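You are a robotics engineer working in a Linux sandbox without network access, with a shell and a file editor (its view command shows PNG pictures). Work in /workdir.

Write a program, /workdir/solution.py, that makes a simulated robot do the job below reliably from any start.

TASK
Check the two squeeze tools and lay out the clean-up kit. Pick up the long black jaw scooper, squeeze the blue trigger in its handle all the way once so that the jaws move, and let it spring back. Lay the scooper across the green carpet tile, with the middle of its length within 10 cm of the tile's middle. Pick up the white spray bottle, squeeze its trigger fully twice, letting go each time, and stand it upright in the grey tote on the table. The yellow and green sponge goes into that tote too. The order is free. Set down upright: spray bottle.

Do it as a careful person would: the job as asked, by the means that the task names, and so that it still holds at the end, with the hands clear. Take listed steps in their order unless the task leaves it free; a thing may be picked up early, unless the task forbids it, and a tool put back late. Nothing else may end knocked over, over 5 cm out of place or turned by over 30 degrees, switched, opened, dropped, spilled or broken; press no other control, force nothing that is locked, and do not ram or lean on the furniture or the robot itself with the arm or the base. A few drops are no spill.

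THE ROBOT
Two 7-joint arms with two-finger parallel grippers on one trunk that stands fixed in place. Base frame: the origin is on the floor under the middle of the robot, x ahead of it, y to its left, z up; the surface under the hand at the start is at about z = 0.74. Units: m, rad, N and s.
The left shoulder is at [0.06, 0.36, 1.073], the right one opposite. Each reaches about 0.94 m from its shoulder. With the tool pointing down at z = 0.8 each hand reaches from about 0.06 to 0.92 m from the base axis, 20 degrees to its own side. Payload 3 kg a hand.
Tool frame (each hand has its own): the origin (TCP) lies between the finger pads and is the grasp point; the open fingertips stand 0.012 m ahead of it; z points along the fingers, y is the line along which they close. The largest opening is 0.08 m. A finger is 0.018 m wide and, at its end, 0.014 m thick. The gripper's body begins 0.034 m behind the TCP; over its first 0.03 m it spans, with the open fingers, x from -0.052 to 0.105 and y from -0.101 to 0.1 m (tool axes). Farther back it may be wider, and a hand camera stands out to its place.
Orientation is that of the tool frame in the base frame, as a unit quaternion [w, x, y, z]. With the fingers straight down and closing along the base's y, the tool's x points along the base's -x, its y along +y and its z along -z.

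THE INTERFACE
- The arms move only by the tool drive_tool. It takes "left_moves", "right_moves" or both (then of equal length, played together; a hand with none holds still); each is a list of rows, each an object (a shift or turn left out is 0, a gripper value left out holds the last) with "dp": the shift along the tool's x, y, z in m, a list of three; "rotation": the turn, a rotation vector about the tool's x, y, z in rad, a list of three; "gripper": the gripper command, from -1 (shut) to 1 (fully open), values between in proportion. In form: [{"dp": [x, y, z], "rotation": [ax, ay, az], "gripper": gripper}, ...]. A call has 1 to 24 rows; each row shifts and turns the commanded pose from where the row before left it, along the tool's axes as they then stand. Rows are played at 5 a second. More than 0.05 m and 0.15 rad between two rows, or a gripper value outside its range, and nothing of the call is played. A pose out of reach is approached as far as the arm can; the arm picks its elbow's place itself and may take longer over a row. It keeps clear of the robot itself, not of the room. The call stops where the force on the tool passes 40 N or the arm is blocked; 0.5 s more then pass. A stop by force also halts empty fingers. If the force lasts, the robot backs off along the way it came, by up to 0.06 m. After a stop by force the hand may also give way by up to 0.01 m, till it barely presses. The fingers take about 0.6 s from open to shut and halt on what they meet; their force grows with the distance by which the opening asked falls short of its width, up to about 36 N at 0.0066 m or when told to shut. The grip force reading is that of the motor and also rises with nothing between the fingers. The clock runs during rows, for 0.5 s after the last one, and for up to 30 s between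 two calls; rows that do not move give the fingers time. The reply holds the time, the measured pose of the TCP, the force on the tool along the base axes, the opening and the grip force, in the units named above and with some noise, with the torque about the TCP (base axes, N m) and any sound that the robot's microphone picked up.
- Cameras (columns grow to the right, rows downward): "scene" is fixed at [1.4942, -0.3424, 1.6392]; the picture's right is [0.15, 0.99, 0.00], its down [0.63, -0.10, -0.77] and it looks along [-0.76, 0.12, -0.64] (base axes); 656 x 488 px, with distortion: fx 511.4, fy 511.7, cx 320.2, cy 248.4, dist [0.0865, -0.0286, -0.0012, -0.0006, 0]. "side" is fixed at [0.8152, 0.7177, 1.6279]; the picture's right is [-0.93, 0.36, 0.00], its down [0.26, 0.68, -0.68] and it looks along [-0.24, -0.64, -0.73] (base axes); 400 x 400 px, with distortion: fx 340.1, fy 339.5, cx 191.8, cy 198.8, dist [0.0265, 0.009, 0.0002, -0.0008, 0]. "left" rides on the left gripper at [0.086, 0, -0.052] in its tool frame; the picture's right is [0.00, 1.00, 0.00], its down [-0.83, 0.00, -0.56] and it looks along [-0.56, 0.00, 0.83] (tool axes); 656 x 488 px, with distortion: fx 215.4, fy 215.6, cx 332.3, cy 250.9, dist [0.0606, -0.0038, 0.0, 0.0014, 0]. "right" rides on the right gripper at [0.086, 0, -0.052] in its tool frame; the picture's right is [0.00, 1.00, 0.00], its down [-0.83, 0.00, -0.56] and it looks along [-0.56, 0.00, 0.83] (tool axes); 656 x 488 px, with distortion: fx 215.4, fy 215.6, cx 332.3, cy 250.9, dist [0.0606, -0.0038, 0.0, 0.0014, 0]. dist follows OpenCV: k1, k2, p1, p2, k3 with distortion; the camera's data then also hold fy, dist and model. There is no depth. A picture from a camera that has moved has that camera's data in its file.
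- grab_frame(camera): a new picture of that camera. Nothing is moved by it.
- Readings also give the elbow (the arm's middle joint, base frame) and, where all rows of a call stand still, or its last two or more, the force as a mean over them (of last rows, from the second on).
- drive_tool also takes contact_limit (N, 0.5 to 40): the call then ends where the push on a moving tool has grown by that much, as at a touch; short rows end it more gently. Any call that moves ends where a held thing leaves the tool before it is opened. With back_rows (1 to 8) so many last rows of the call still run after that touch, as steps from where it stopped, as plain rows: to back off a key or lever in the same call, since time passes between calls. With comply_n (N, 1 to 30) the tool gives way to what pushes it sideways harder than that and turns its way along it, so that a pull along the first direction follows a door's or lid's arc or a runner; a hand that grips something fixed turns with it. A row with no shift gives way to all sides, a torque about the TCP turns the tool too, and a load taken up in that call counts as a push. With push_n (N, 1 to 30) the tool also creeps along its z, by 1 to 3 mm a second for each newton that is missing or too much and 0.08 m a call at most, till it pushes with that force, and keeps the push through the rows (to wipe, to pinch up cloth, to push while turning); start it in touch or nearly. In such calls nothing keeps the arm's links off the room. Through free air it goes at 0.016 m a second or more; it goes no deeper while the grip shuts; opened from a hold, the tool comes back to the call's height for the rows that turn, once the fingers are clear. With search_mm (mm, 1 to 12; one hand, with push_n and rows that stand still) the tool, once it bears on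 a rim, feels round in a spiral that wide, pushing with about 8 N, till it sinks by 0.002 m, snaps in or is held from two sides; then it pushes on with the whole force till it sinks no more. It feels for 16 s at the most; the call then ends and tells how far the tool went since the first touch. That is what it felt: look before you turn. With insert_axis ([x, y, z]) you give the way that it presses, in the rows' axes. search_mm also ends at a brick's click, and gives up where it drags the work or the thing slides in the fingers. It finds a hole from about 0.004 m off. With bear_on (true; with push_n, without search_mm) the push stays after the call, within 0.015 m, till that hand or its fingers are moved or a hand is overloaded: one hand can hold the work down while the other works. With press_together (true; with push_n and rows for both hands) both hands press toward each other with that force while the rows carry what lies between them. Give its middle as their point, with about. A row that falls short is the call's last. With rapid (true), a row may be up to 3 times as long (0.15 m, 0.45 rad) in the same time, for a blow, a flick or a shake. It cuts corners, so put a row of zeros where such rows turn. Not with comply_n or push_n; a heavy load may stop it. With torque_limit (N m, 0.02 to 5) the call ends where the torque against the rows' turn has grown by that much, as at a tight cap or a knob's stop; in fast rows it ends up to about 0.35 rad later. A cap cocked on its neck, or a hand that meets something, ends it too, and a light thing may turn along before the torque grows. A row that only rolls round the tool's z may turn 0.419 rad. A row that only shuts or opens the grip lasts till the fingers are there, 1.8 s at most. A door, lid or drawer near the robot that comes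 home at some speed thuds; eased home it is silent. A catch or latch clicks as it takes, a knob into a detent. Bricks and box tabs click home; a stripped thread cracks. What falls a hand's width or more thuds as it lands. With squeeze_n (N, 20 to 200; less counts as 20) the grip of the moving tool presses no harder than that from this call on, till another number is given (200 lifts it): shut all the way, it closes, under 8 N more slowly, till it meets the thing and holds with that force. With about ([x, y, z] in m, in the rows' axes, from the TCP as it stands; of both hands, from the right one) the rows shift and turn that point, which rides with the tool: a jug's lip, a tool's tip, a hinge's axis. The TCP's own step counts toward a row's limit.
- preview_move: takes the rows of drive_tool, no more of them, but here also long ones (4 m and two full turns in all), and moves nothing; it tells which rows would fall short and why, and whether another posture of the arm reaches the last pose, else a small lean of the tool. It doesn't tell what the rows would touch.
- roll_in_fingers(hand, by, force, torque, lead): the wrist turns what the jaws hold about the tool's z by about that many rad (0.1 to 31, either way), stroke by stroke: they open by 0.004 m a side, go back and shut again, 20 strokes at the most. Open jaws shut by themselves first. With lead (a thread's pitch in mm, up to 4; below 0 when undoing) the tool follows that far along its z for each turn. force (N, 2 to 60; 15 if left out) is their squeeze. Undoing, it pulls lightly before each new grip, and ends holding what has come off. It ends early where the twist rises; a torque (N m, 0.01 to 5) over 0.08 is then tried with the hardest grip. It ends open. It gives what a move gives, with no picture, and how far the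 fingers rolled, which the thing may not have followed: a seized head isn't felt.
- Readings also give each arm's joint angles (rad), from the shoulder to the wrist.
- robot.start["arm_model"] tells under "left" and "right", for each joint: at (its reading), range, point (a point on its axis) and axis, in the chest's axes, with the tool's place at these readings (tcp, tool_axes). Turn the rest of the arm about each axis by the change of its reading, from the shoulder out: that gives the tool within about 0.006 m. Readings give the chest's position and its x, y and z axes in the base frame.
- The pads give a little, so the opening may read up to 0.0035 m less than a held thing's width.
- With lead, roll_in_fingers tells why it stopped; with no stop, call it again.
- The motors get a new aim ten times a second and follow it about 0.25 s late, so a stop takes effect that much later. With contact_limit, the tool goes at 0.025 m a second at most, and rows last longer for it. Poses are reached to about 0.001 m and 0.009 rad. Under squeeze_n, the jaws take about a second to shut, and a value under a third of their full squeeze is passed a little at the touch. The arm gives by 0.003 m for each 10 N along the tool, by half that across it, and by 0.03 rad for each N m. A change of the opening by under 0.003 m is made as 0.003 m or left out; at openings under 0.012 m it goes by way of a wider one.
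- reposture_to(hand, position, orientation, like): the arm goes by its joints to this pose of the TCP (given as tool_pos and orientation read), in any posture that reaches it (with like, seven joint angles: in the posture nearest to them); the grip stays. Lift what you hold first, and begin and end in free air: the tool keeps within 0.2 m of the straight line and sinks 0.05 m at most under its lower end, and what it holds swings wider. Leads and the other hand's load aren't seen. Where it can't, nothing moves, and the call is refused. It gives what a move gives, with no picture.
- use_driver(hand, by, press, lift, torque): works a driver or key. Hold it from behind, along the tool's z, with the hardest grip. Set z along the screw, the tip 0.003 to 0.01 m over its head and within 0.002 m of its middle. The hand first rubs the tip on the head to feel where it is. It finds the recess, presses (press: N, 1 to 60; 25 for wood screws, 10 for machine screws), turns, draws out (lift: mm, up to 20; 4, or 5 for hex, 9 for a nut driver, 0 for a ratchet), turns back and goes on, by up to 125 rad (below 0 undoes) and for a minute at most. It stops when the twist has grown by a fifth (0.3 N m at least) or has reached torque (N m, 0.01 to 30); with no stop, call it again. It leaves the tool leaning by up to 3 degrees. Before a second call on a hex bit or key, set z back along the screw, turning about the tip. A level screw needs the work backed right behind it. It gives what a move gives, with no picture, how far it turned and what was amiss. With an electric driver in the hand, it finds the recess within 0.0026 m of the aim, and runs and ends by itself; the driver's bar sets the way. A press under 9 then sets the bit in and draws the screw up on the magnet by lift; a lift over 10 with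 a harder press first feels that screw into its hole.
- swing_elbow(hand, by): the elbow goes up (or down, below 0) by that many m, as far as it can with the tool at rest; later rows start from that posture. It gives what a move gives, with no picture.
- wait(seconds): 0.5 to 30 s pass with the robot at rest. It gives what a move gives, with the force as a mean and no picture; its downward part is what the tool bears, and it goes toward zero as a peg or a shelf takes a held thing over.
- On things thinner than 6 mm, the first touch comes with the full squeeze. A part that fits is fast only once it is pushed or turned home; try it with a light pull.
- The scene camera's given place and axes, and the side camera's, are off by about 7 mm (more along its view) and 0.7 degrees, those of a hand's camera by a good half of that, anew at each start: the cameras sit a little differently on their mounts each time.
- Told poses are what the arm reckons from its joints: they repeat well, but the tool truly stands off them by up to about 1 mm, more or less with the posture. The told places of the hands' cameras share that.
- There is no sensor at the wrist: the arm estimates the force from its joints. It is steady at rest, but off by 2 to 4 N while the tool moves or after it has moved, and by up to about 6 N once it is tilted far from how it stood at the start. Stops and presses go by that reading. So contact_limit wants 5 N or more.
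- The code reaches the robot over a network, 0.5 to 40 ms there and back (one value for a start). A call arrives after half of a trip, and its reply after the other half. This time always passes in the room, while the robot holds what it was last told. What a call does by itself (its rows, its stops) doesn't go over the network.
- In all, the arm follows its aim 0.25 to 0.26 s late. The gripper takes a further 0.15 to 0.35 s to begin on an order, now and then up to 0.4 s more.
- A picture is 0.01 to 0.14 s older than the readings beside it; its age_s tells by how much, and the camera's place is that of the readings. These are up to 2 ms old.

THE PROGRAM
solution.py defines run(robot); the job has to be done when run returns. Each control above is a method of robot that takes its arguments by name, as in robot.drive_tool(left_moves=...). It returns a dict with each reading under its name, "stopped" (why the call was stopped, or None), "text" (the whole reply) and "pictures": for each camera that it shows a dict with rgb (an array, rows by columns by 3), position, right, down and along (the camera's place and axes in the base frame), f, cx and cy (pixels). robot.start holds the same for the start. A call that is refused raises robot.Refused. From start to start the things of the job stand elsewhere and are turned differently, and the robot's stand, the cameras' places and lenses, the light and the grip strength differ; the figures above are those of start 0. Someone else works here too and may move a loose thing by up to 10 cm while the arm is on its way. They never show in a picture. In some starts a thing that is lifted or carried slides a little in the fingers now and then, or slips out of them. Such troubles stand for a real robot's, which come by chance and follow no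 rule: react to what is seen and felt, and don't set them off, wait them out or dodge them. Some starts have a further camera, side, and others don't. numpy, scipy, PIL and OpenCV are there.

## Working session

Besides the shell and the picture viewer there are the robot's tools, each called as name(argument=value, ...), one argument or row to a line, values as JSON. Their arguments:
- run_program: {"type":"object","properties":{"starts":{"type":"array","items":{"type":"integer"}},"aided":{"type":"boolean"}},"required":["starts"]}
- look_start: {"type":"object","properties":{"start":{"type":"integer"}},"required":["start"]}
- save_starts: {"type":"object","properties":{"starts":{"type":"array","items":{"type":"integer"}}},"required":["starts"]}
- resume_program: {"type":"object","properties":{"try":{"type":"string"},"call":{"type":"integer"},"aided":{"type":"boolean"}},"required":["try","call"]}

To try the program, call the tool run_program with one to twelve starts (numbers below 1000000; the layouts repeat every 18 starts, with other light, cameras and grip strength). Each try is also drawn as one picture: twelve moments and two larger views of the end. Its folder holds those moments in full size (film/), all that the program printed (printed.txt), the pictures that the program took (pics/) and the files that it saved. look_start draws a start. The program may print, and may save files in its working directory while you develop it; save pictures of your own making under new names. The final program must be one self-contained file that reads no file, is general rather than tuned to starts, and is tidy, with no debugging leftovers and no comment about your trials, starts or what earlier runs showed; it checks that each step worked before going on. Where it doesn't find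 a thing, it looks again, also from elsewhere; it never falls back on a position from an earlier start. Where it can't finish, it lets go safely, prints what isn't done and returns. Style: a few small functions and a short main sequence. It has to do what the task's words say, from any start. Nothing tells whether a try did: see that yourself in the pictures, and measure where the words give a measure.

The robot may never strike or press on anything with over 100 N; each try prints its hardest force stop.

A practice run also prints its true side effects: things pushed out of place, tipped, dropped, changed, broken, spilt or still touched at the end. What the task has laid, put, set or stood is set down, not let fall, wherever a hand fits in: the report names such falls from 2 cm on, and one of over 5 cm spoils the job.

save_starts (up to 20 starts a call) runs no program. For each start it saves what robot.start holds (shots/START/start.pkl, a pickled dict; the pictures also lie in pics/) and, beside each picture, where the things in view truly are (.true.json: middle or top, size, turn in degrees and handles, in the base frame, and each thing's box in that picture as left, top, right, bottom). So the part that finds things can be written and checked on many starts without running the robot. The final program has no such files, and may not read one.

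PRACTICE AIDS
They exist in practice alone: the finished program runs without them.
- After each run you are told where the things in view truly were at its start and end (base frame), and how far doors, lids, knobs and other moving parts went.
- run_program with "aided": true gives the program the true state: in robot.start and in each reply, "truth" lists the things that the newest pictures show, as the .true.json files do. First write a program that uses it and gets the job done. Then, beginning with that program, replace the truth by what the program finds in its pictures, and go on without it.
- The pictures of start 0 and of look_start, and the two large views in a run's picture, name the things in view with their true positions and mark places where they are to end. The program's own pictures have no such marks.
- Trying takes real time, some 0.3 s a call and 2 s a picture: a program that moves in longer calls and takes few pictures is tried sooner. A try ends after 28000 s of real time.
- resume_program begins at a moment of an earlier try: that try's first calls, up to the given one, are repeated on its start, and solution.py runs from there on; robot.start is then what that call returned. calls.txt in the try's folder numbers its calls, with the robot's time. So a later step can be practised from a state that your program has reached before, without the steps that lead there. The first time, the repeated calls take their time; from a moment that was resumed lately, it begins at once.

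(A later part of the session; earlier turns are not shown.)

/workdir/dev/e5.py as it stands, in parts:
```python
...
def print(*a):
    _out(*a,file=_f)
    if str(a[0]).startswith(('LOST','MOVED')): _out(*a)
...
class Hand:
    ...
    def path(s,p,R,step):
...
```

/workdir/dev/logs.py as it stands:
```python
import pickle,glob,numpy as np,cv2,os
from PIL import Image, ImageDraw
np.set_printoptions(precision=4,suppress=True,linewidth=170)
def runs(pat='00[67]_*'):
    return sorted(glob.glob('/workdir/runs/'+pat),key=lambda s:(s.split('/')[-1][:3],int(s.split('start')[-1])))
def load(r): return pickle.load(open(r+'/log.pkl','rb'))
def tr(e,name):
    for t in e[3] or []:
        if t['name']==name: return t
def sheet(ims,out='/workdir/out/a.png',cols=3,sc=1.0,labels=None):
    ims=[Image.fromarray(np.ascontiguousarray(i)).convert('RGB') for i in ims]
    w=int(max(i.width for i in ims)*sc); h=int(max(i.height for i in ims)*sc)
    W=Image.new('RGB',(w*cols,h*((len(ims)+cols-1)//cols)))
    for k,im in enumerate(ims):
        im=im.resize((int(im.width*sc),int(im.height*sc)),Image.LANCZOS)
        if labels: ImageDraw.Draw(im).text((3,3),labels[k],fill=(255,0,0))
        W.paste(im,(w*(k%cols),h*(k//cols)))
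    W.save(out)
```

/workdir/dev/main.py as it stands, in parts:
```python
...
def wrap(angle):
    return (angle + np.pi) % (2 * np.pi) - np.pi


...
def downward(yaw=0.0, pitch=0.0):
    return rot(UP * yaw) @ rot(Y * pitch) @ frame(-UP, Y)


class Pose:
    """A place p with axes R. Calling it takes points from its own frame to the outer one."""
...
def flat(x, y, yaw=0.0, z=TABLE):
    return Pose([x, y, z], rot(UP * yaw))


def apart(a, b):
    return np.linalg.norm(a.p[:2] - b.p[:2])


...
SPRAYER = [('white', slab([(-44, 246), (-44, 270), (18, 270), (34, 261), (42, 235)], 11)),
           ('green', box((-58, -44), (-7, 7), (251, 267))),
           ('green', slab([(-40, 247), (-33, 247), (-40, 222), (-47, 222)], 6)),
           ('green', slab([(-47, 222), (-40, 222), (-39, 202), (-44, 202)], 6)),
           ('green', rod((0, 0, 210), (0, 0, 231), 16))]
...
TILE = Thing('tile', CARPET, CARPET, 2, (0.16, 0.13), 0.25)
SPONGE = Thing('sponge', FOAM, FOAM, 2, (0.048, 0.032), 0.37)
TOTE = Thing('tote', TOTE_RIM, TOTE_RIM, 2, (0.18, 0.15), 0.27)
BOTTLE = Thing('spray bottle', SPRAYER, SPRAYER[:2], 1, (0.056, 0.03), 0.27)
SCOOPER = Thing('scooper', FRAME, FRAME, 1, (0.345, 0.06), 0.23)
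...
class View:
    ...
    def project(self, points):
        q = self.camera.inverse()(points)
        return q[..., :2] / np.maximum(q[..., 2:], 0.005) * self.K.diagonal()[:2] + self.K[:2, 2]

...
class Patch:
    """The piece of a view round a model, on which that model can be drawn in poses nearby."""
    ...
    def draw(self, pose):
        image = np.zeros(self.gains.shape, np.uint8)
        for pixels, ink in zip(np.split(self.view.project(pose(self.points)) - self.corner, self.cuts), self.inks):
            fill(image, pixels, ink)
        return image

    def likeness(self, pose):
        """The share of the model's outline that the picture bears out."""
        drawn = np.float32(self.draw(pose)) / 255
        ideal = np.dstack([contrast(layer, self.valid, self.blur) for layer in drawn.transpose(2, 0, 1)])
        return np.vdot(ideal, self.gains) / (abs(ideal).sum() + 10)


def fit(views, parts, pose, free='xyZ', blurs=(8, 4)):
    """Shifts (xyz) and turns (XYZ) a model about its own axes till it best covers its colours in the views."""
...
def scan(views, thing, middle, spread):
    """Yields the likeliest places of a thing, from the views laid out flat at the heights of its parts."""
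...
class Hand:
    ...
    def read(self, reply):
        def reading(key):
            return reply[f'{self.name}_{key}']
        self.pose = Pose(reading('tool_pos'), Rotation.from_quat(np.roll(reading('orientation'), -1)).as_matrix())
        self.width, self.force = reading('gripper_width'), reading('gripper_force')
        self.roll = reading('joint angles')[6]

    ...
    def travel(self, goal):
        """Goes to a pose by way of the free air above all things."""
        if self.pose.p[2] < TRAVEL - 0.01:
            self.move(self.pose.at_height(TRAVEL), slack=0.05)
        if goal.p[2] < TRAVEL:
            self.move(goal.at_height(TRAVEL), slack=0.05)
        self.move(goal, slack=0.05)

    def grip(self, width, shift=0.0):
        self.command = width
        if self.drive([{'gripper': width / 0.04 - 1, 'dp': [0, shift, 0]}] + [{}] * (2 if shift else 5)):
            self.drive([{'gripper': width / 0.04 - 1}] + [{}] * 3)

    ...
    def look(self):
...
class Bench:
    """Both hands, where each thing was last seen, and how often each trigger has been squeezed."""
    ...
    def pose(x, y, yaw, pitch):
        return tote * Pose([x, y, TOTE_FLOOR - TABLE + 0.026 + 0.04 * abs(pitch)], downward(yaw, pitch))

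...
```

```bash
cd /workdir && cat > dev/lg.sh <<'E'
#!/bin/sh
# lg.sh run before after : context round TROUBLE lines
sed -E -e 's/ q \[[-0-9. ]*\]  ?(!!|$| )/ \1/' -e 's/ +/ /g' -e 's/travel>move/tv/' -e 's/the force on the tool //' runs/$1/log.txt | grep -B${2:-6} -A${3:-3} -E "${4:-TROUBLE}" | cut -c1-150
E
chmod +x dev/lg.sh; dev/lg.sh 009_start3 9 7; echo =======; dev/lg.sh 009_start6 8 7
```

```text
 36.3 #26 r in_tote>__getitem__>survey>look_from>tv [ 0.498 -0.152 1.26 ] w0.0800 g0 F [-1 2 -1] 
 36.3 #27 pic 12 right sponge>in_tote>__getitem__>survey>look_from>look
 39.0 #28 r in_tote>__getitem__>survey>look_from>tv [ 0.501 -0.448 1.26 ] w0.0800 g0 F [-2 -1 -1] 
 39.0 #29 pic 13 right sponge>in_tote>__getitem__>survey>look_from>look
 41.5 #30 l in_tote>__getitem__>survey>look_from>tv [0.5 0.122 1.26 ] w0.0800 g0 F [0 0 2] 
 41.5 #31 pic 14 left sponge>in_tote>__getitem__>survey>look_from>look
 44.1 #32 l in_tote>__getitem__>survey>look_from>tv [0.5 0.378 1.26 ] w0.0800 g0 F [2 1 0] 
 44.1 #33 pic 15 left sponge>in_tote>__getitem__>survey>look_from>look
 44.1 find sponge None q [0.24 0.28 0.26]
 44.1 TROUBLE the sponge is not to be seen
 46.9 #34 l let_go>grip [0.499 0.379 1.26 ] w0.0800 g0 F [2 2 1] 
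 48.0 #35 l let_go [0.42 0.449 1.201] w0.0800 g0 F [0 0 1] 
 50.5 #36 r let_go>grip [ 0.501 -0.448 1.26 ] w0.0800 g0 F [-1 1 -1] 
 51.6 #37 r let_go [ 0.42 -0.451 1.199] w0.0800 g0 F [-1 -1 0] 
 53.9 #38 r survey>look_from>tv [ 0.59 -0.149 1.26 ] w0.0800 g0 F [-2 2 1] 
 53.9 #39 pic 16 right survey>look_from>look
 55.8 #40 r survey>look_from>tv [ 0.591 -0.451 1.261] w0.0800 g0 F [-3 0 -1] 
--
 74.7 #51 l do_sponge>take>grip [0.416 0.333 0.764] w0.0496 g5 F [2 2 2] 
 77.0 #52 l do_sponge>carry [0.414 0.334 1.07 ] w0.0496 g5 F [1 1 1] 
 79.3 #53 r sponge>recheck_tote>glance>look_from>tv [ 0.619 -0.419 1.221] w0.0800 g0 F [-3 0 2] 
 79.3 #54 pic 21 right do_sponge>recheck_tote>glance>look_from>look
 79.3 find tote (array([0.819, 0.203]), 81) moved 0.053 q [0.48 0.42 0.21 0.34]
 84.5 #55 l do_sponge>carry [0.801 0.216 1.07 ] w0.0496 g5 F [0 1 1] 
 87.0 #56 l do_sponge>set_down>carry [0.807 0.219 0.88 ] w0.0496 g5 F [ 0 -2 4] !! passed its limit at 44 N ( 
 88.8 #57 l do_sponge>set_down>carry>grip [0.808 0.219 0.881] w0.0496 g5 F [0 0 4] 
 90.0 #58 l do_sponge>set_down>carry>move [0.811 0.223 0.875] w0.0496 g5 F [2 2 1] !! passed its limit at 52 N ( 
 90.0 TROUBLE stopped in row 4 (left hand): passed its limit at 52 N (the readings are from after the stop); the commanded pose is now the measured on
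 91.8 #59 r let_go>grip [ 0.62 -0.42 1.22] w0.0800 g0 F [ 1 2 -1] 
 94.8 #60 r let_go [ 0.421 -0.449 1.201] w0.0800 g0 F [-1 3 0] 
 95.9 #61 l let_go>carry [0.81 0.221 0.906] w0.0496 g4 F [2 2 1] 
 96.8 #62 l let_go>carry [0.802 0.217 0.904] w0.0496 g5 F [2 2 2] 
 98.1 #63 l let_go>set_down>carry [0.807 0.221 0.879] w0.0496 g5 F [1 2 2] !! passed its limit at 56 N ( 
 99.8 #64 l let_go>set_down>carry>grip [0.807 0.219 0.88 ] w0.0496 g5 F [1 0 4] 
 101.1 #65 l let_go>set_down>carry>move [0.811 0.223 0.875] w0.0496 g4 F [1 2 2] !! passed its limit at 51 N ( 
 101.1 TROUBLE stopped in row 4 (left hand): passed its limit at 51 N (the readings are from after the stop); the commanded pose is now the measured o
 103.2 #66 l let_go>grip [0.811 0.221 0.877] w0.0796 g0 F [1 0 4] thud
 104.5 #67 l let_go [0.812 0.214 0.935] w0.0796 g0 F [1 2 1] 
 106.4 #68 l let_go [0.809 0.213 1.089] w0.0796 g0 F [1 0 1] 
 111.7 #69 l let_go [0.437 0.438 1.198] w0.0796 g0 F [2 0 1] 
 112.4 #70 l let_go [0.422 0.447 1.203] w0.0796 g0 F [2 2 2] 
 114.3 #71 r survey>look_from>tv [ 0.43 -0.15 1.26] w0.0800 g0 F [-2 1 0] 
 114.3 #72 pic 22 right survey>look_from>look
--
 296.2 #190 l do_scooper>check_scooper>move [ 0.492 -0.104 0.879] w0.0800 g0 F [2 1 1] 
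 297.9 #191 l do_scooper>check_scooper>move [ 0.492 -0.107 0.913] w0.0800 g0 F [2 0 2] 
 299.2 #192 l do_scooper>glance>look_from>tv [ 0.493 -0.107 1.091] w0.0800 g0 F [1 1 1] 
 301.5 #193 l do_scooper>glance>look_from>tv [ 0.47 -0.08 1.17] w0.0800 g0 F [-1 0 2] 
 301.5 #194 pic 55 left do_scooper>glance>look_from>look
 301.5 find tile (array([ 0.404, -0.463]), 89) moved 0.087 q [0.49 0.35 0.28 0.49]
 303.2 #195 r do_scooper>carry [ 0.41 -0.524 0.871] w0.0097 g30 F [-1 2 -6] 
 304.6 #196 r do_scooper>set_down>carry [ 0.41 -0.524 0.821] w0.0000 g23 F [-2 1 -1] !! the held thing left the tool; the commanded pose 
 306.4 #197 r do_scooper>set_down>carry>grip [ 0.41 -0.524 0.821] w0.0000 g23 F [-2 2 -1] 
 306.4 TROUBLE the load slipped out of the fingers
 308.1 #198 l let_go>grip [ 0.47 -0.08 1.169] w0.0800 g0 F [0 0 1] 
 311.0 #199 l let_go [0.42 0.45 1.2 ] w0.0800 g0 F [2 1 2] 
 313.3 #200 r let_go>grip [ 0.41 -0.523 0.821] w0.0800 g0 F [-3 0 0] 
 314.6 #201 r let_go [ 0.409 -0.517 0.88 ] w0.0800 g0 F [-2 2 0] 
 316.3 #202 r let_go [ 0.409 -0.518 1.09 ] w0.0800 g0 F [-1 0 0] 
 317.5 #203 r let_go [ 0.42 -0.45 1.2 ] w0.0800 g0 F [-4 1 1] 
 320.1 #204 r survey>look_from>tv [ 0.43 -0.151 1.262] w0.0800 g0 F [-2 2 0] 
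=======
 59.9 #31 l do_sponge>carry [0.417 0.296 1.07 ] w0.0493 g4 F [ 0 2 -1] 
 62.2 #32 r sponge>recheck_tote>glance>look_from>tv [ 0.62 -0.419 1.22 ] w0.0800 g0 F [-2 0 0] 
 62.2 #33 pic 6 right do_sponge>recheck_tote>glance>look_from>look
 62.2 find tote (array([0.708, 0.212]), 92) moved 0.041 q [0.47 0.44 0.45 0.44]
 65.2 #34 l do_sponge>carry [0.748 0.233 1.071] w0.0493 g5 F [-1 1 2] 
 67.5 #35 l do_sponge>set_down>carry [0.749 0.233 0.885] w0.0493 g5 F [0 1 1] !! passed its limit at 40 N ( 
 69.2 #36 l do_sponge>set_down>carry>grip [0.749 0.234 0.885] w0.0493 g5 F [0 1 2] 
 70.4 #37 l do_sponge>set_down>carry>move [0.751 0.238 0.877] w0.0493 g5 F [1 0 1] !! passed its limit at 55 N ( 
 70.4 TROUBLE stopped in row 4 (left hand): passed its limit at 55 N (the readings are from after the stop); the commanded pose is now the measured on
 72.1 #38 r let_go>grip [ 0.62 -0.419 1.22 ] w0.0800 g0 F [0 0 1] 
 74.6 #39 r let_go [ 0.42 -0.45 1.2 ] w0.0800 g0 F [ 1 -2 0] 
 75.5 #40 l let_go>carry [0.751 0.238 0.908] w0.0493 g5 F [ 0 2 -1] 
 76.2 #41 l let_go>carry [0.747 0.233 0.907] w0.0493 g4 F [1 2 2] 
 77.4 #42 l let_go>set_down>carry [0.751 0.236 0.879] w0.0493 g5 F [-1 -2 2] !! passed its limit at 47 N ( 
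 79.1 #43 l let_go>set_down>carry>grip [0.751 0.236 0.88 ] w0.0493 g4 F [-1 1 4] 
 80.4 #44 l let_go>set_down>carry>move [0.753 0.24 0.875] w0.0493 g5 F [0 0 0] !! passed its limit at 53 N ( 
 80.4 TROUBLE stopped in row 4 (left hand): passed its limit at 53 N (the readings are from after the stop); the commanded pose is now the measured on
 82.5 #45 l let_go>grip [0.753 0.238 0.875] w0.0800 g0 F [-2 1 1] thud
 83.8 #46 l let_go [0.752 0.232 0.934] w0.0800 g0 F [ 0 2 -1] 
 85.1 #47 l let_go [0.752 0.232 1.09 ] w0.0800 g0 F [1 1 1] 
 88.3 #48 l let_go [0.421 0.451 1.202] w0.0800 g0 F [0 0 0] 
 90.6 #49 r survey>look_from>tv [ 0.59 -0.15 1.259] w0.0800 g0 F [ 1 -1 -1] 
 90.6 #50 pic 7 right survey>look_from>look
 92.6 #51 r survey>look_from>tv [ 0.59 -0.451 1.261] w0.0800 g0 F [0 0 0] 
--
 97.6 #55 l survey>look_from>tv [0.59 0.38 1.26] w0.0800 g0 F [0 1 0] 
 97.6 #56 pic 10 left survey>look_from>look
 97.6 find tote (array([0.742, 0.187]), 2) q [0.52 0.14 0.22]
 97.6 find tile (array([ 0.521, -0.353]), 89) q [0.44 0.28 0.32]
 97.6 find scooper (array([ 0.687, -0.385]), 92) q [0.43 0.24 0.2 ]
 97.6 find sponge (array([0.756, 0.253]), 1) q [0.55 0.55 0.24]
 97.6 find spray bottle (array([ 0.434, -0.323]), -92) q [0.26 0.17 0.34]
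 105.7 #57 l do_bottle>fetch_bottle>approach>tv [ 0.462 -0.2 1.136] w0.0800 g0 F [0 2 0] 
 105.7 TROUBLE the left hand fell short of its goal
 107.6 #58 l let_go>grip [ 0.462 -0.199 1.136] w0.0800 g0 F [0 2 0] 
 112.3 #59 l let_go [0.422 0.452 1.202] w0.0800 g0 F [1 1 1] 
 114.1 #60 r let_go>grip [ 0.59 -0.451 1.261] w0.0800 g0 F [-1 0 1] 
 116.3 #61 r let_go [ 0.421 -0.449 1.2 ] w0.0800 g0 F [ 0 -2 0] 
 119.0 #62 r survey>look_from>tv [ 0.429 -0.151 1.26 ] w0.0800 g0 F [-2 0 0] 
 119.0 #63 pic 11 right survey>look_from>look
 121.7 #64 r survey>look_from>tv [ 0.429 -0.449 1.258] w0.0800 g0 F [ 0 -2 0] 
--
 125.8 find sponge (array([0.757, 0.251]), 3) q [0.56 0.53 0.44]
 125.8 find spray bottle (array([ 0.365, -0.2 ]), 90) q [0.28 0.24 0.26]
 134.0 #70 l do_bottle>fetch_bottle>approach>tv [ 0.365 -0.2 1.108] w0.0800 g0 F [-1 3 1] 
 134.0 #71 pic 15 left do_bottle>fetch_bottle>approach>look
 134.0 find spray bottle (array([ 0.366, -0.203]), 90) moved 0.003 q [0.23 0.41 0.21 0.39]
 135.2 #72 l do_bottle>fetch_bottle>take>move [ 0.366 -0.203 1.029] w0.0800 g0 F [-1 2 1] 
 137.1 #73 l do_bottle>fetch_bottle>take>move [ 0.366 -0.203 0.993] w0.0800 g0 F [0 0 1] 
 139.6 #74 l do_bottle>fetch_bottle>take>grip [ 0.366 -0.203 0.994] w0.0000 g27 F [-1 0 0] 
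 139.6 TROUBLE the fingers missed the spray bottle
 142.1 #75 r let_go>grip [ 0.429 -0.45 1.259] w0.0800 g0 F [ 0 -1 -1] 
 143.2 #76 r let_go [ 0.42 -0.45 1.2 ] w0.0800 g0 F [ 0 0 -1] 
 145.5 #77 l let_go>grip [ 0.366 -0.203 0.994] w0.0796 g0 F [-1 0 0] 
 146.6 #78 l let_go [ 0.366 -0.202 1.055] w0.0796 g0 F [ 0 2 -1] 
 147.3 #79 l let_go [ 0.366 -0.203 1.089] w0.0796 g0 F [0 3 0] 
 151.6 #80 l let_go [0.418 0.45 1.202] w0.0796 g0 F [-1 1 0] 
 153.7 #81 r survey>look_from>tv [ 0.497 -0.149 1.261] w0.0800 g0 F [ 0 0 -1] 
```

```bash
cd /workdir && cat > dev/off.py <<'E'
"""offline helpers for harness logs"""
import sys; sys.path.insert(0,'/workdir/dev')
import main as m, pickle, glob, re, numpy as np, cv2
from main import *
from logs import sheet
from scipy.spatial.transform import Rotation
np.set_printoptions(precision=3,suppress=True,linewidth=200)
def runs(pat): return sorted(glob.glob('/workdir/runs/'+pat),key=lambda s:(s.split('/')[-1][:3],int(s.split('start')[-1])))
class Log:
    def __init__(s,name):
        s.path=name if '/' in name else '/workdir/runs/'+name; s.L=pickle.load(open(s.path+'/log.pkl','rb')); s.start=int(s.path.split('start')[-1])
        s.st=pickle.load(open(f'/workdir/shots/{s.start%18}/start.pkl','rb')); s.hands={}; s.cache={}
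    def view(s,i):
        if i in s.cache: return s.cache[i]
        n,cam,pic,truth,pos,q,w,who=s.L[i]
        if cam not in s.hands:
            class R: start=s.st
            s.hands[cam]=Hand(R,cam); j=[k for k,e in enumerate(s.L) if e[1]==cam][0]
            if j!=i: s.view(j)
        h=s.hands[cam]; h.pose=Pose(pos,Rotation.from_quat(np.roll(q,-1)).as_matrix()); h.width=w
        class RR:
            def grab_frame(_,camera): return {'pictures':{camera:pic}}
        h.robot=RR(); v=h.look(); v.pic=pic; v.tool=h.pose; s.cache[i]=v; return v
    def idx(s,pat): return [i for i,e in enumerate(s.L) if re.search(pat,e[7])]
def und(v): return cv2.undistort(np.ascontiguousarray(v.pic['rgb']),v.K,np.array(v.pic['dist']))
def overlay(v,parts,pose,im=None,col=(255,0,0)):
    im=und(v) if im is None else im
    for c,p in parts: cv2.polylines(im,[cv2.convexHull(np.int32(np.clip(v.project(pose(p)),-3000,3000)*16))],True,col,1,cv2.LINE_AA,4)
    return im
E
python - <<'E'
import sys; sys.path.insert(0,'/workdir/dev')
from off import *
a=Log('009_start3'); b=Log('009_start6')
print([ (i,e[1],e[7][-30:]) for i,e in enumerate(b.L[:20])])
ims=[und(a.view(2)),und(a.view(3)),und(a.view(21)),und(b.view(6)),und(b.view(7)),overlay(b.view(15),SPRAYER,flat(.366,-.203,np.pi/2))]
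sheet(ims,cols=3,sc=.8)
E
grep -E "find" runs/009_start3/log.txt | cut -c1-110 | head -24
```

```text
[(0, 'right', 'survey>look_from>look'), (1, 'right', 'survey>look_from>look'), (2, 'left', 'survey>look_from>look'), (3, 'left', 'survey>look_from>look'), (4, 'left', 'nge>fetch_bottle>approach>look'), (5, 'left', 'do_sponge>approach>look'), (6, 'right', 'eck_tote>glance>look_from>look'), (7, 'right', 'survey>look_from>look'), (8, 'right', 'survey>look_from>look'), (9, 'left', 'survey>look_from>look'), (10, 'left', 'survey>look_from>look'), (11, 'right', 'survey>look_from>look'), (12, 'right', 'survey>look_from>look'), (13, 'left', 'survey>look_from>look'), (14, 'left', 'survey>look_from>look'), (15, 'left', 'tle>fetch_bottle>approach>look'), (16, 'right', 'survey>look_from>look'), (17, 'right', 'survey>look_from>look'), (18, 'left', 'survey>look_from>look'), (19, 'left', 'survey>look_from>look')]
  10.2    find tote None  q [0.14 0.25 0.25]
  10.2    find tile (array([ 0.472, -0.399]), 90)  q [0.47 0.48 0.37]
  10.2    find scooper (array([ 0.638, -0.431]), 92)  q [0.46 0.26 0.26]
  10.2    find sponge None  q [0.23 0.28 0.18]
  10.2    find spray bottle (array([0.339, 0.032]), 26)  q [0.52 0.12 0.09]
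  22.9    find sponge None  q [0.31 0.22 0.16]
  33.3    find sponge None  q [0.25 0.27 0.32]
  44.1    find sponge None  q [0.24 0.28 0.26]
  60.0    find tote (array([0.85 , 0.161]), 170)  q [0.25 0.39 0.17]
  60.0    find tile (array([ 0.472, -0.399]), 89)  q [0.41 0.35 0.41]
  60.0    find scooper (array([ 0.637, -0.43 ]), 92)  q [0.5  0.26 0.22]
  60.0    find sponge (array([0.418, 0.335]), 143)  q [0.44 0.22 0.17]
  60.0    find spray bottle (array([0.341, 0.033]), 26)  q [0.55 0.34 0.13]
  68.2    find sponge (array([0.417, 0.333]), 145) moved 0.003 q [0.6  0.2  0.19 0.6 ]
  79.3    find tote (array([0.819, 0.203]), 81) moved 0.053 q [0.48 0.42 0.21 0.34]
 121.1    find tote None  q [0.17 0.22 0.2 ]
 121.1    find tile (array([ 0.472, -0.409]), 89)  q [0.52 0.52 0.58]
 121.1    find scooper (array([ 0.638, -0.432]), 92)  q [0.44 0.28 0.27]
 121.1    find sponge None  q [0.26 0.18 0.21]
 121.1    find spray bottle (array([0.34 , 0.032]), 26)  q [0.44 0.15 0.3 ]
 135.7    find sponge None  q [0.27 0.35 0.2 ]
 145.3    find sponge (array([0.814, 0.223]), 170)  q [0.45 0.37 0.22]
 156.5    find tote None  q [0.17 0.24 0.2 ]
 166.5    find tote None  q [0.16 0.26 0.26]
```

View /workdir/out/a.png

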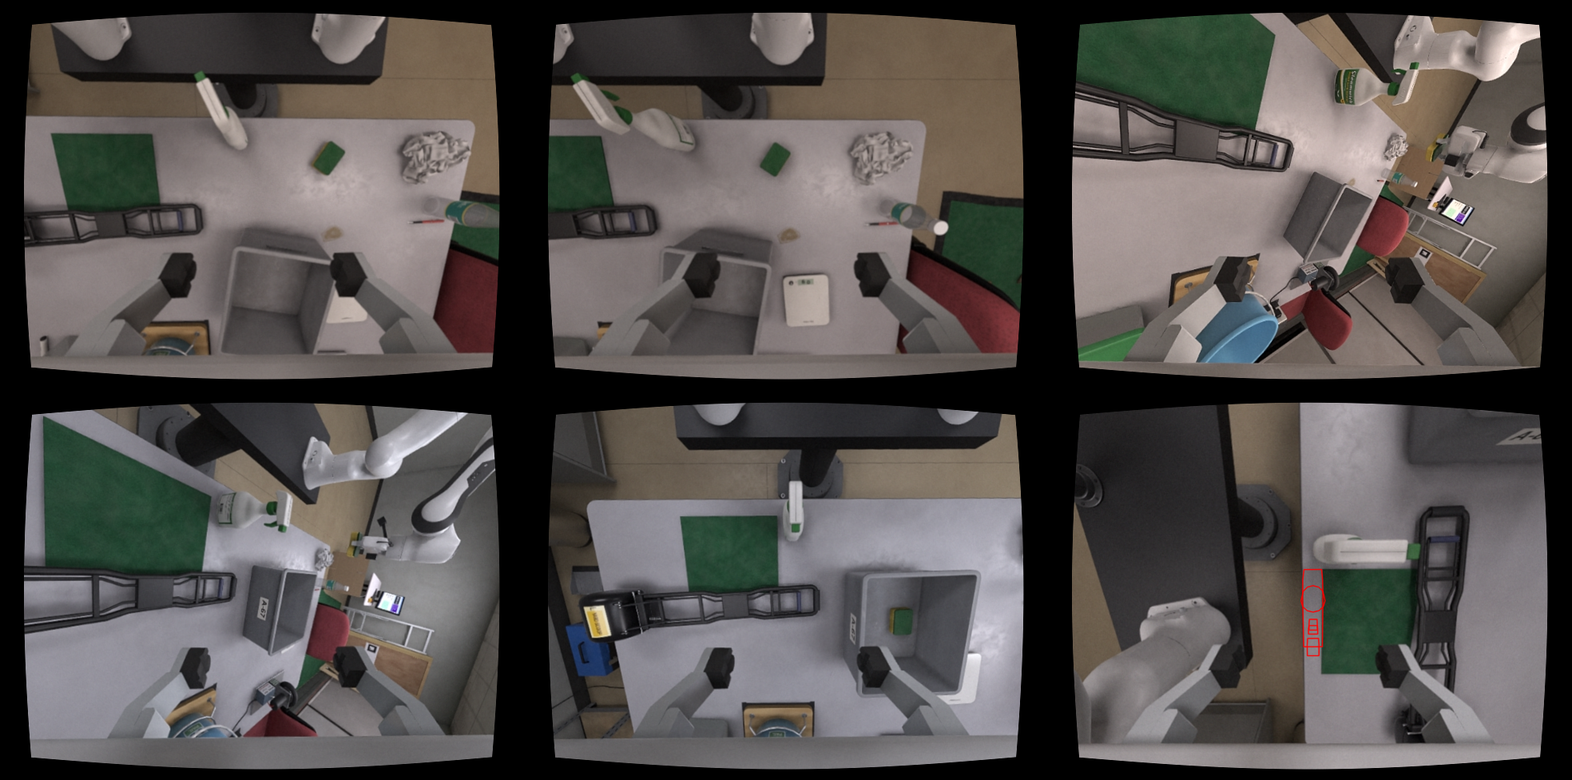

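```bash
cd /workdir
grep -hE "moved 0\.(0[2-9]|1)" runs/00[89]*/log.txt | cut -c1-100; for s in 7 11 12; do echo == $s; dev/lg.sh 009_start$s 4 0; done; python -c "
import json,glob
for t in json.load(open(glob.glob('/workdir/shots/3/pics/*scene*.true.json')[0]))['things']: print(t)
" | cut -c1-260 | head -20
```

```text
 174.8    find tile (array([ 0.395, -0.508]), 90) moved 0.105 q [0.56 0.56 0.56 0.56]
  79.3    find tote (array([0.819, 0.203]), 81) moved 0.053 q [0.48 0.42 0.21 0.34]
 237.4    find tote (array([0.821, 0.205]), 81) moved 0.052 q [0.47 0.42 0.16 0.35]
 301.5    find tile (array([ 0.404, -0.463]), 89) moved 0.087 q [0.49 0.35 0.28 0.49]
  62.2    find tote (array([0.708, 0.212]), 92) moved 0.041 q [0.47 0.44 0.45 0.44]
 222.3    find tote (array([0.702, 0.214]), 91) moved 0.048 q [0.43 0.45 0.43 0.42]
 292.6    find tile (array([ 0.456, -0.346]), 89) moved 0.064 q [0.52 0.27 0.52 0.54]
== 7
 85.2 #47 l do_bottle>fetch_bottle>take>move [ 0.423 -0.161 0.994] w0.0800 g0 F [-1 0 0] 
 87.6 #48 l do_bottle>fetch_bottle>take>grip [ 0.423 -0.161 0.994] w0.0241 g21 F [-1 -1 0] 
 88.8 #49 l do_bottle>fetch_bottle>carry [ 0.422 -0.161 1.039] w0.0000 g13 F [-1 -1 0] !! the held thing left the tool; the commanded pose 
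 90.5 #50 l do_bottle>fetch_bottle>carry>grip [ 0.422 -0.161 1.039] w0.0000 g12 F [-1 -1 0] 
 90.5 TROUBLE the load slipped out of the fingers
== 11
 53.1 #31 l do_bottle>fetch_bottle>take>move [ 0.383 -0.016 0.994] w0.0800 g0 F [-1 2 -1] 
 55.4 #32 l do_bottle>fetch_bottle>take>grip [ 0.383 -0.016 0.994] w0.0240 g37 F [-1 3 0] 
 56.9 #33 l do_bottle>fetch_bottle>carry [ 0.383 -0.016 1.039] w0.0000 g25 F [-1 0 -1] !! the held thing left the tool; the commanded pose 
 58.7 #34 l do_bottle>fetch_bottle>carry>grip [ 0.383 -0.016 1.039] w0.0000 g26 F [-1 0 -1] 
 58.7 TROUBLE the load slipped out of the fingers
== 12
 48.9 #32 l do_bottle>fetch_bottle>take>move [ 0.46 -0.103 0.994] w0.0799 g0 F [ 1 2 -1] 
 51.6 #33 l do_bottle>fetch_bottle>take>grip [ 0.46 -0.103 0.994] w0.0240 g35 F [ 0 2 -1] 
 52.8 #34 l do_bottle>fetch_bottle>carry [ 0.46 -0.103 1.038] w0.0000 g27 F [ 0 0 -1] !! the held thing left the tool; the commanded pose 
 54.5 #35 l do_bottle>fetch_bottle>carry>grip [ 0.46 -0.103 1.038] w0.0000 g28 F [ 0 0 -1] 
 54.5 TROUBLE the load slipped out of the fingers
{'name': 'sponge', 'centre': [0.417, 0.336, 0.756], 'corners': [[0.471, 0.336, 0.757], [0.396, 0.386, 0.769], [0.363, 0.336, 0.743], [0.438, 0.286, 0.743]], 'top_z': 0.772, 'box': [299, 168, 326, 189]}
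{'name': 'grey tote', 'centre': [0.848, 0.159, 0.83], 'size': [0.36, 0.3, 0.18], 'yaw': 170.0, 'tilt': 0, 'foot_top_z': [0.74, 0.92], 'box': [343, 149, 500, 275]}
{'name': 'jaw scooper', 'centre': [0.635, -0.393, 0.782], 'size': [0.12, 0.032, 0.604], 'yaw': 2.0, 'tilt': 96, 'foot_top_z': [0.735, 0.828], 'handles': [[0.625, -0.105, 0.752]], 'box': [164, 254, 331, 434]}
{'name': 'scooper trigger', 'centre': [0.636, -0.414, 0.784], 'handles': [[0.628, -0.168, 0.759]], 'moves': 'slides', 'axis': [-0.03, 0.99, -0.1], 'now': -0.0, 'shut_open': [0.0, 0.034], 'box': [157, 267, 318, 418]}
{'name': 'carpet tile', 'centre': [0.47, -0.4, 0.742], 'size': [0.32, 0.26, 0.005], 'yaw': -90.0, 'tilt': 0, 'foot_top_z': [0.74, 0.745], 'box': [115, 266, 283, 386]}
{'name': 'spray bottle', 'centre': [0.336, 0.032, 0.875], 'size': [0.111, 0.058, 0.27], 'yaw': 25.0, 'tilt': 0, 'foot_top_z': [0.74, 1.01], 'box': [222, 139, 268, 223]}
{'name': 'spray bottle trigger', 'centre': [0.302, 0.017, 0.965], 'handles': [[0.296, 0.014, 0.96]], 'moves': 'turns', 'axis': [0.42, -0.91, 0.0], 'pivot': [0.306, 0.018, 0.988], 'now': -0.0, 'shut_open': [0.0, 20.0], 'box': [229, 149, 233, 163]}
{'name': 'rack box', 'top': [0.848, 0.159, 0.744], 'size': [0.325, 0.265], 'yaw': 170.0}
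```

```bash
cd /workdir && cat >> dev/off.py <<'E'
import json
def truth(s):
    th={}
    for f in glob.glob(f'/workdir/shots/{s%18}/pics/*.true.json'):
        for t in json.load(open(f))['things']: th[t['name']]=t
    o={}
    for T,n in((TOTE,'grey tote'),(TILE,'carpet tile'),(BOTTLE,'spray bottle')): o[T.name]=flat(*th[n]['centre'][:2],np.radians(th[n]['yaw']))
    o[SCOOPER.name]=flat(th['jaw scooper']['centre'][0]+.001,th['jaw scooper']['centre'][1]-.04,np.radians(92))
    c=np.array(th['sponge']['corners']); d=sorted([c[1]-c[0],c[2]-c[1]],key=np.linalg.norm)[1]; o[SPONGE.name]=flat(*th['sponge']['centre'][:2],np.arctan2(d[1],d[0]))
    return o
def ok(T,a,b,tol=.02): return apart(a,b)<tol and abs(wrap(T.sides*(a.yaw-b.yaw)))/T.sides<.25
E
python - <<'E'
import sys; sys.path.insert(0,'/workdir/dev')
from off import *
a=Log('009_start3'); V=[a.view(i) for i in range(4)]; t=truth(3)
print([v.white for v in V])
for T in (SPONGE,TOTE):
    print(T.name,t[T.name].p,[ (g.p[:2]) for g in scan(V,T,(0.6,-0.1),(0.42,0.68))])
    p,q=fit(V,T.parts,t[T.name],blurs=(4,)); print(p.p,q,[round(Patch(v,T.parts,p,4).likeness(p),2) for v in V])
v=V[3]
sheet([np.uint8(255*v.maps[c]*v.valid) for c in ('green','yellow','black','white')],cols=2,sc=.8)
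E
```

```text
[array([191.523, 174.561, 171.036], dtype=float32), array([191.523, 174.561, 171.036], dtype=float32), array([151.152, 139.832, 139.152], dtype=float32), array([151.152, 139.832, 139.152], dtype=float32)]
sponge [0.417 0.336 0.74 ] [array([0.417, 0.333]), array([ 0.381, -0.279]), array([ 0.381, -0.491])]
[0.416 0.342 0.74 ] 0.23579305 [np.float32(0.36), np.float32(0.05), np.float32(0.05), np.float32(0.11)]
tote [0.848 0.159 0.74 ] [array([ 0.501, -0.36 ]), array([ 0.495, -0.277]), array([ 0.495, -0.205])]
[0.85 0.16 0.74] 0.4948752 [np.float32(0.51), np.float32(0.31), np.float32(0.48), np.float32(0.4)]
```

View /workdir/out/a.png

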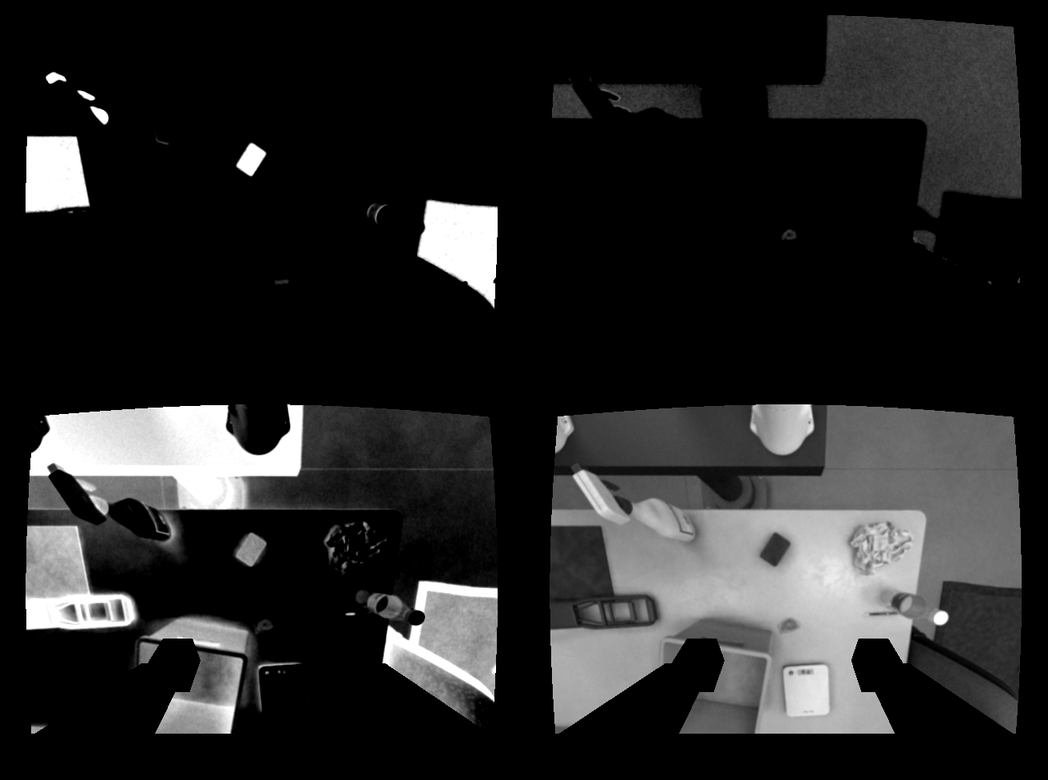

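```bash
cd /workdir && python - <<'E'
import sys; sys.path.insert(0,'/workdir/dev')
from off import *
a=Log('009_start3'); V=[a.view(i) for i in range(4)]; t=truth(3); T=SPONGE
print([h.camera_error for h in a.hands.values()])
p0=t[T.name]; p,q=fit(V,T.parts,p0,blurs=(4,))
ims=[]
for v in V:
    P=Patch(v,T.parts,p0,4); ps,qs=fit([v],T.parts,p0,blurs=(4,))
    print([round(float(np.vdot(P.draw(x),P.gains))/255) for x in (p0,p,ps)],[round(float(P.likeness(x)),2) for x in (p0,p,ps)],ps.p,np.degrees([p0.yaw,p.yaw,ps.yaw]))
    im=overlay(v,T.parts,p); c=v.project(p0.p).astype(int); ims.append(cv2.resize(im[max(0,c[1]-40):c[1]+40,max(0,c[0]-40):c[0]+40],None,fx=4,fy=4))
sheet(ims,cols=4)
E
```

```text
[array([ 0.   ,  0.002, -0.001]), array([ 0.003, -0.001,  0.001])]
[168, 532, 740] [-0.02, 0.36, 0.6] [0.419 0.35  0.74 ] [146.31  149.101 144.804]
[-67, 44, 179] [-0.13, 0.05, 0.63] [0.419 0.357 0.74 ] [146.31  149.101 146.117]
[437, 202, 508] [0.39, 0.05, 0.47] [0.418 0.331 0.74 ] [146.31  149.101 145.188]
[378, 230, 463] [0.35, 0.11, 0.56] [0.418 0.331 0.74 ] [146.31  149.101 146.594]
```

View /workdir/out/a.png

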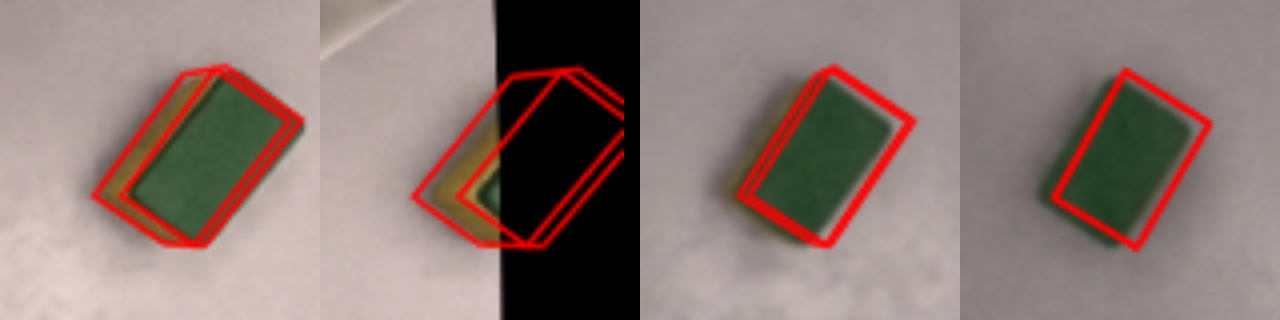

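```bash
cd /workdir && python - <<'E'
import sys,re; sys.path.insert(0,'/workdir/dev')
from off import *
for r in runs('00[89]*'):
    T=open(r+'/log.txt').read()
    f=lambda k:[(np.array(a.split(),float).round().astype(int).tolist(),np.array(b.split(),float).round().astype(int).tolist()[1:]) for a,b in re.findall(r'fit %s d \[(.*?)\] rot \[(.*?)\]'%k,T)]
    print(r[-11:],'g',max(map(int,re.findall(r' g(\d+) ',T))),'B',*[(a[0],a[2],b[0]) for a,b in f('xzY')],'S',*f('xyzYZ'),re.findall(r'squeeze>grip.*w0.0(\d+) g[2-4]\d',T)[-7:])
E
cat > dev/e6.py <<'E'

def aim(hand, eye, ahead=0.0, roll=0.0):
    return Pose(eye, downward(roll, 0.594 - ahead)) * Pose([-0.086, 0, 0.052])
def run(robot):
    b = Bench(robot); L, R = b.left, b.right
    L.travel(L.home)
    for h, views in ((R, [([.48,-.3,1.3],0,0),([.48,-.3,1.3],.594,0),([.48,-.3,1.3],.594,1.57),([.58,-.1,1.3],.4,.6),([.42,-.55,1.3],.3,0),([.62,-.33,1.28],.5,1.2)]),
                     (L, [([.48,.22,1.3],0,0),([.48,.22,1.3],.594,0),([.48,.22,1.3],.594,-1.57),([.6,.13,1.3],.594,0),([.42,.0,1.3],.2,0),([.42,.42,1.3],.2,0)])):
        for v in views:
            h.travel(aim(h, *v)); h.look()
        h.travel(h.home)
E
cat dev/main.py dev/e6.py dev/harness.py > solution.py
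```

```text
/008_start0 g 36 B (1, 1, 0) (0, 1, 0) (3, 1, 0) S ([2, 2, -2], [2, 0]) ([-1, 1, 4], [-1, 0]) ['532', '528', '532', '486']
/008_start1 g 45 B (-3, -1, 1) (-1, 1, 1) (-3, -1, 1) S ([-1, 0, -3], [2, -1]) ([0, 1, 3], [-2, 0]) ['530', '532', '488']
/009_start2 g 26 B (5, 1, -1) (8, 1, -2) (12, 1, -2) S ([-1, -2, 3], [0, -1]) ([0, 0, 0], [0, 0]) ['533', '533', '533', '533', '488', '488']
/009_start3 g 30 B (4, 0, 0) (3, -1, 0) (2, 0, 0) S ([-1, 1, -11], [2, 0]) ([1, 0, 4], [-1, 0]) ['531', '531', '531', '531', '490', '489']
/009_start4 g 38 B (-2, 0, 0) (-3, 1, 1) (-3, -1, 1) S ([1, -2, -1], [1, 0]) ([0, 1, 1], [-1, 0]) ['531', '531', '531', '531', '489', '489']
/009_start5 g 37 B (-1, -1, 0) (0, 0, 0) (-1, 0, 0) S ([0, 1, 1], [0, 0]) ([-1, 1, 1], [0, 0]) ['531', '531', '531', '531', '487', '487']
/009_start6 g 35 B (2, 2, 1) (3, -3, 0) (4, -2, 0) S ([1, 1, -3], [1, -1]) ([-1, 0, 4], [-1, 0]) ['533', '533', '529', '529', '489', '489']
/009_start7 g 22 B (-1, 3, 1) (2, 3, 0) (6, 3, -1) S ([1, 4, 2], [0, 0]) ([-1, -1, 0], [0, 0]) ['534', '534', '534', '534', '490', '490']
/009_start8 g 41 B (3, 1, 0) (2, 0, 0) (2, 1, 0) S ([1, 1, -3], [2, 0]) ([-1, 1, 4], [-2, 0]) ['531', '531', '531', '531', '490', '487']
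/009_start9 g 22 B (2, 0, 0) (1, 0, 0) (0, -1, 0) S ([0, 1, 2], [1, 0]) ([0, -1, 2], [0, 0]) ['531', '531', '533', '533', '490']
009_start10 g 40 B (6, 1, 0) (7, 1, 0) (6, 1, 0) S ([-1, -1, 1], [0, 0]) ([-1, -1, -1], [0, 0]) ['530', '530', '532', '532', '490', '490']
009_start11 g 37 B (3, 1, -1) (2, 1, 0) (1, 1, 0) S ([-1, -2, 0], [1, 0]) ([0, 1, 1], [0, 0]) ['532', '532', '532', '532', '488', '488']
009_start12 g 36 B (1, -2, 0) (-1, -2, 0) (-1, -2, 0) S ([1, -1, -2], [1, 0]) ([-1, -1, 0], [0, 0]) ['530', '530', '530', '530', '487', '487']
009_start13 g 21 B (0, 0, 0) (2, 0, -1) (2, 0, -1) S ([2, 2, 0], [0, 0]) ([-1, -1, 1], [0, 0]) ['534', '492', '492']
```

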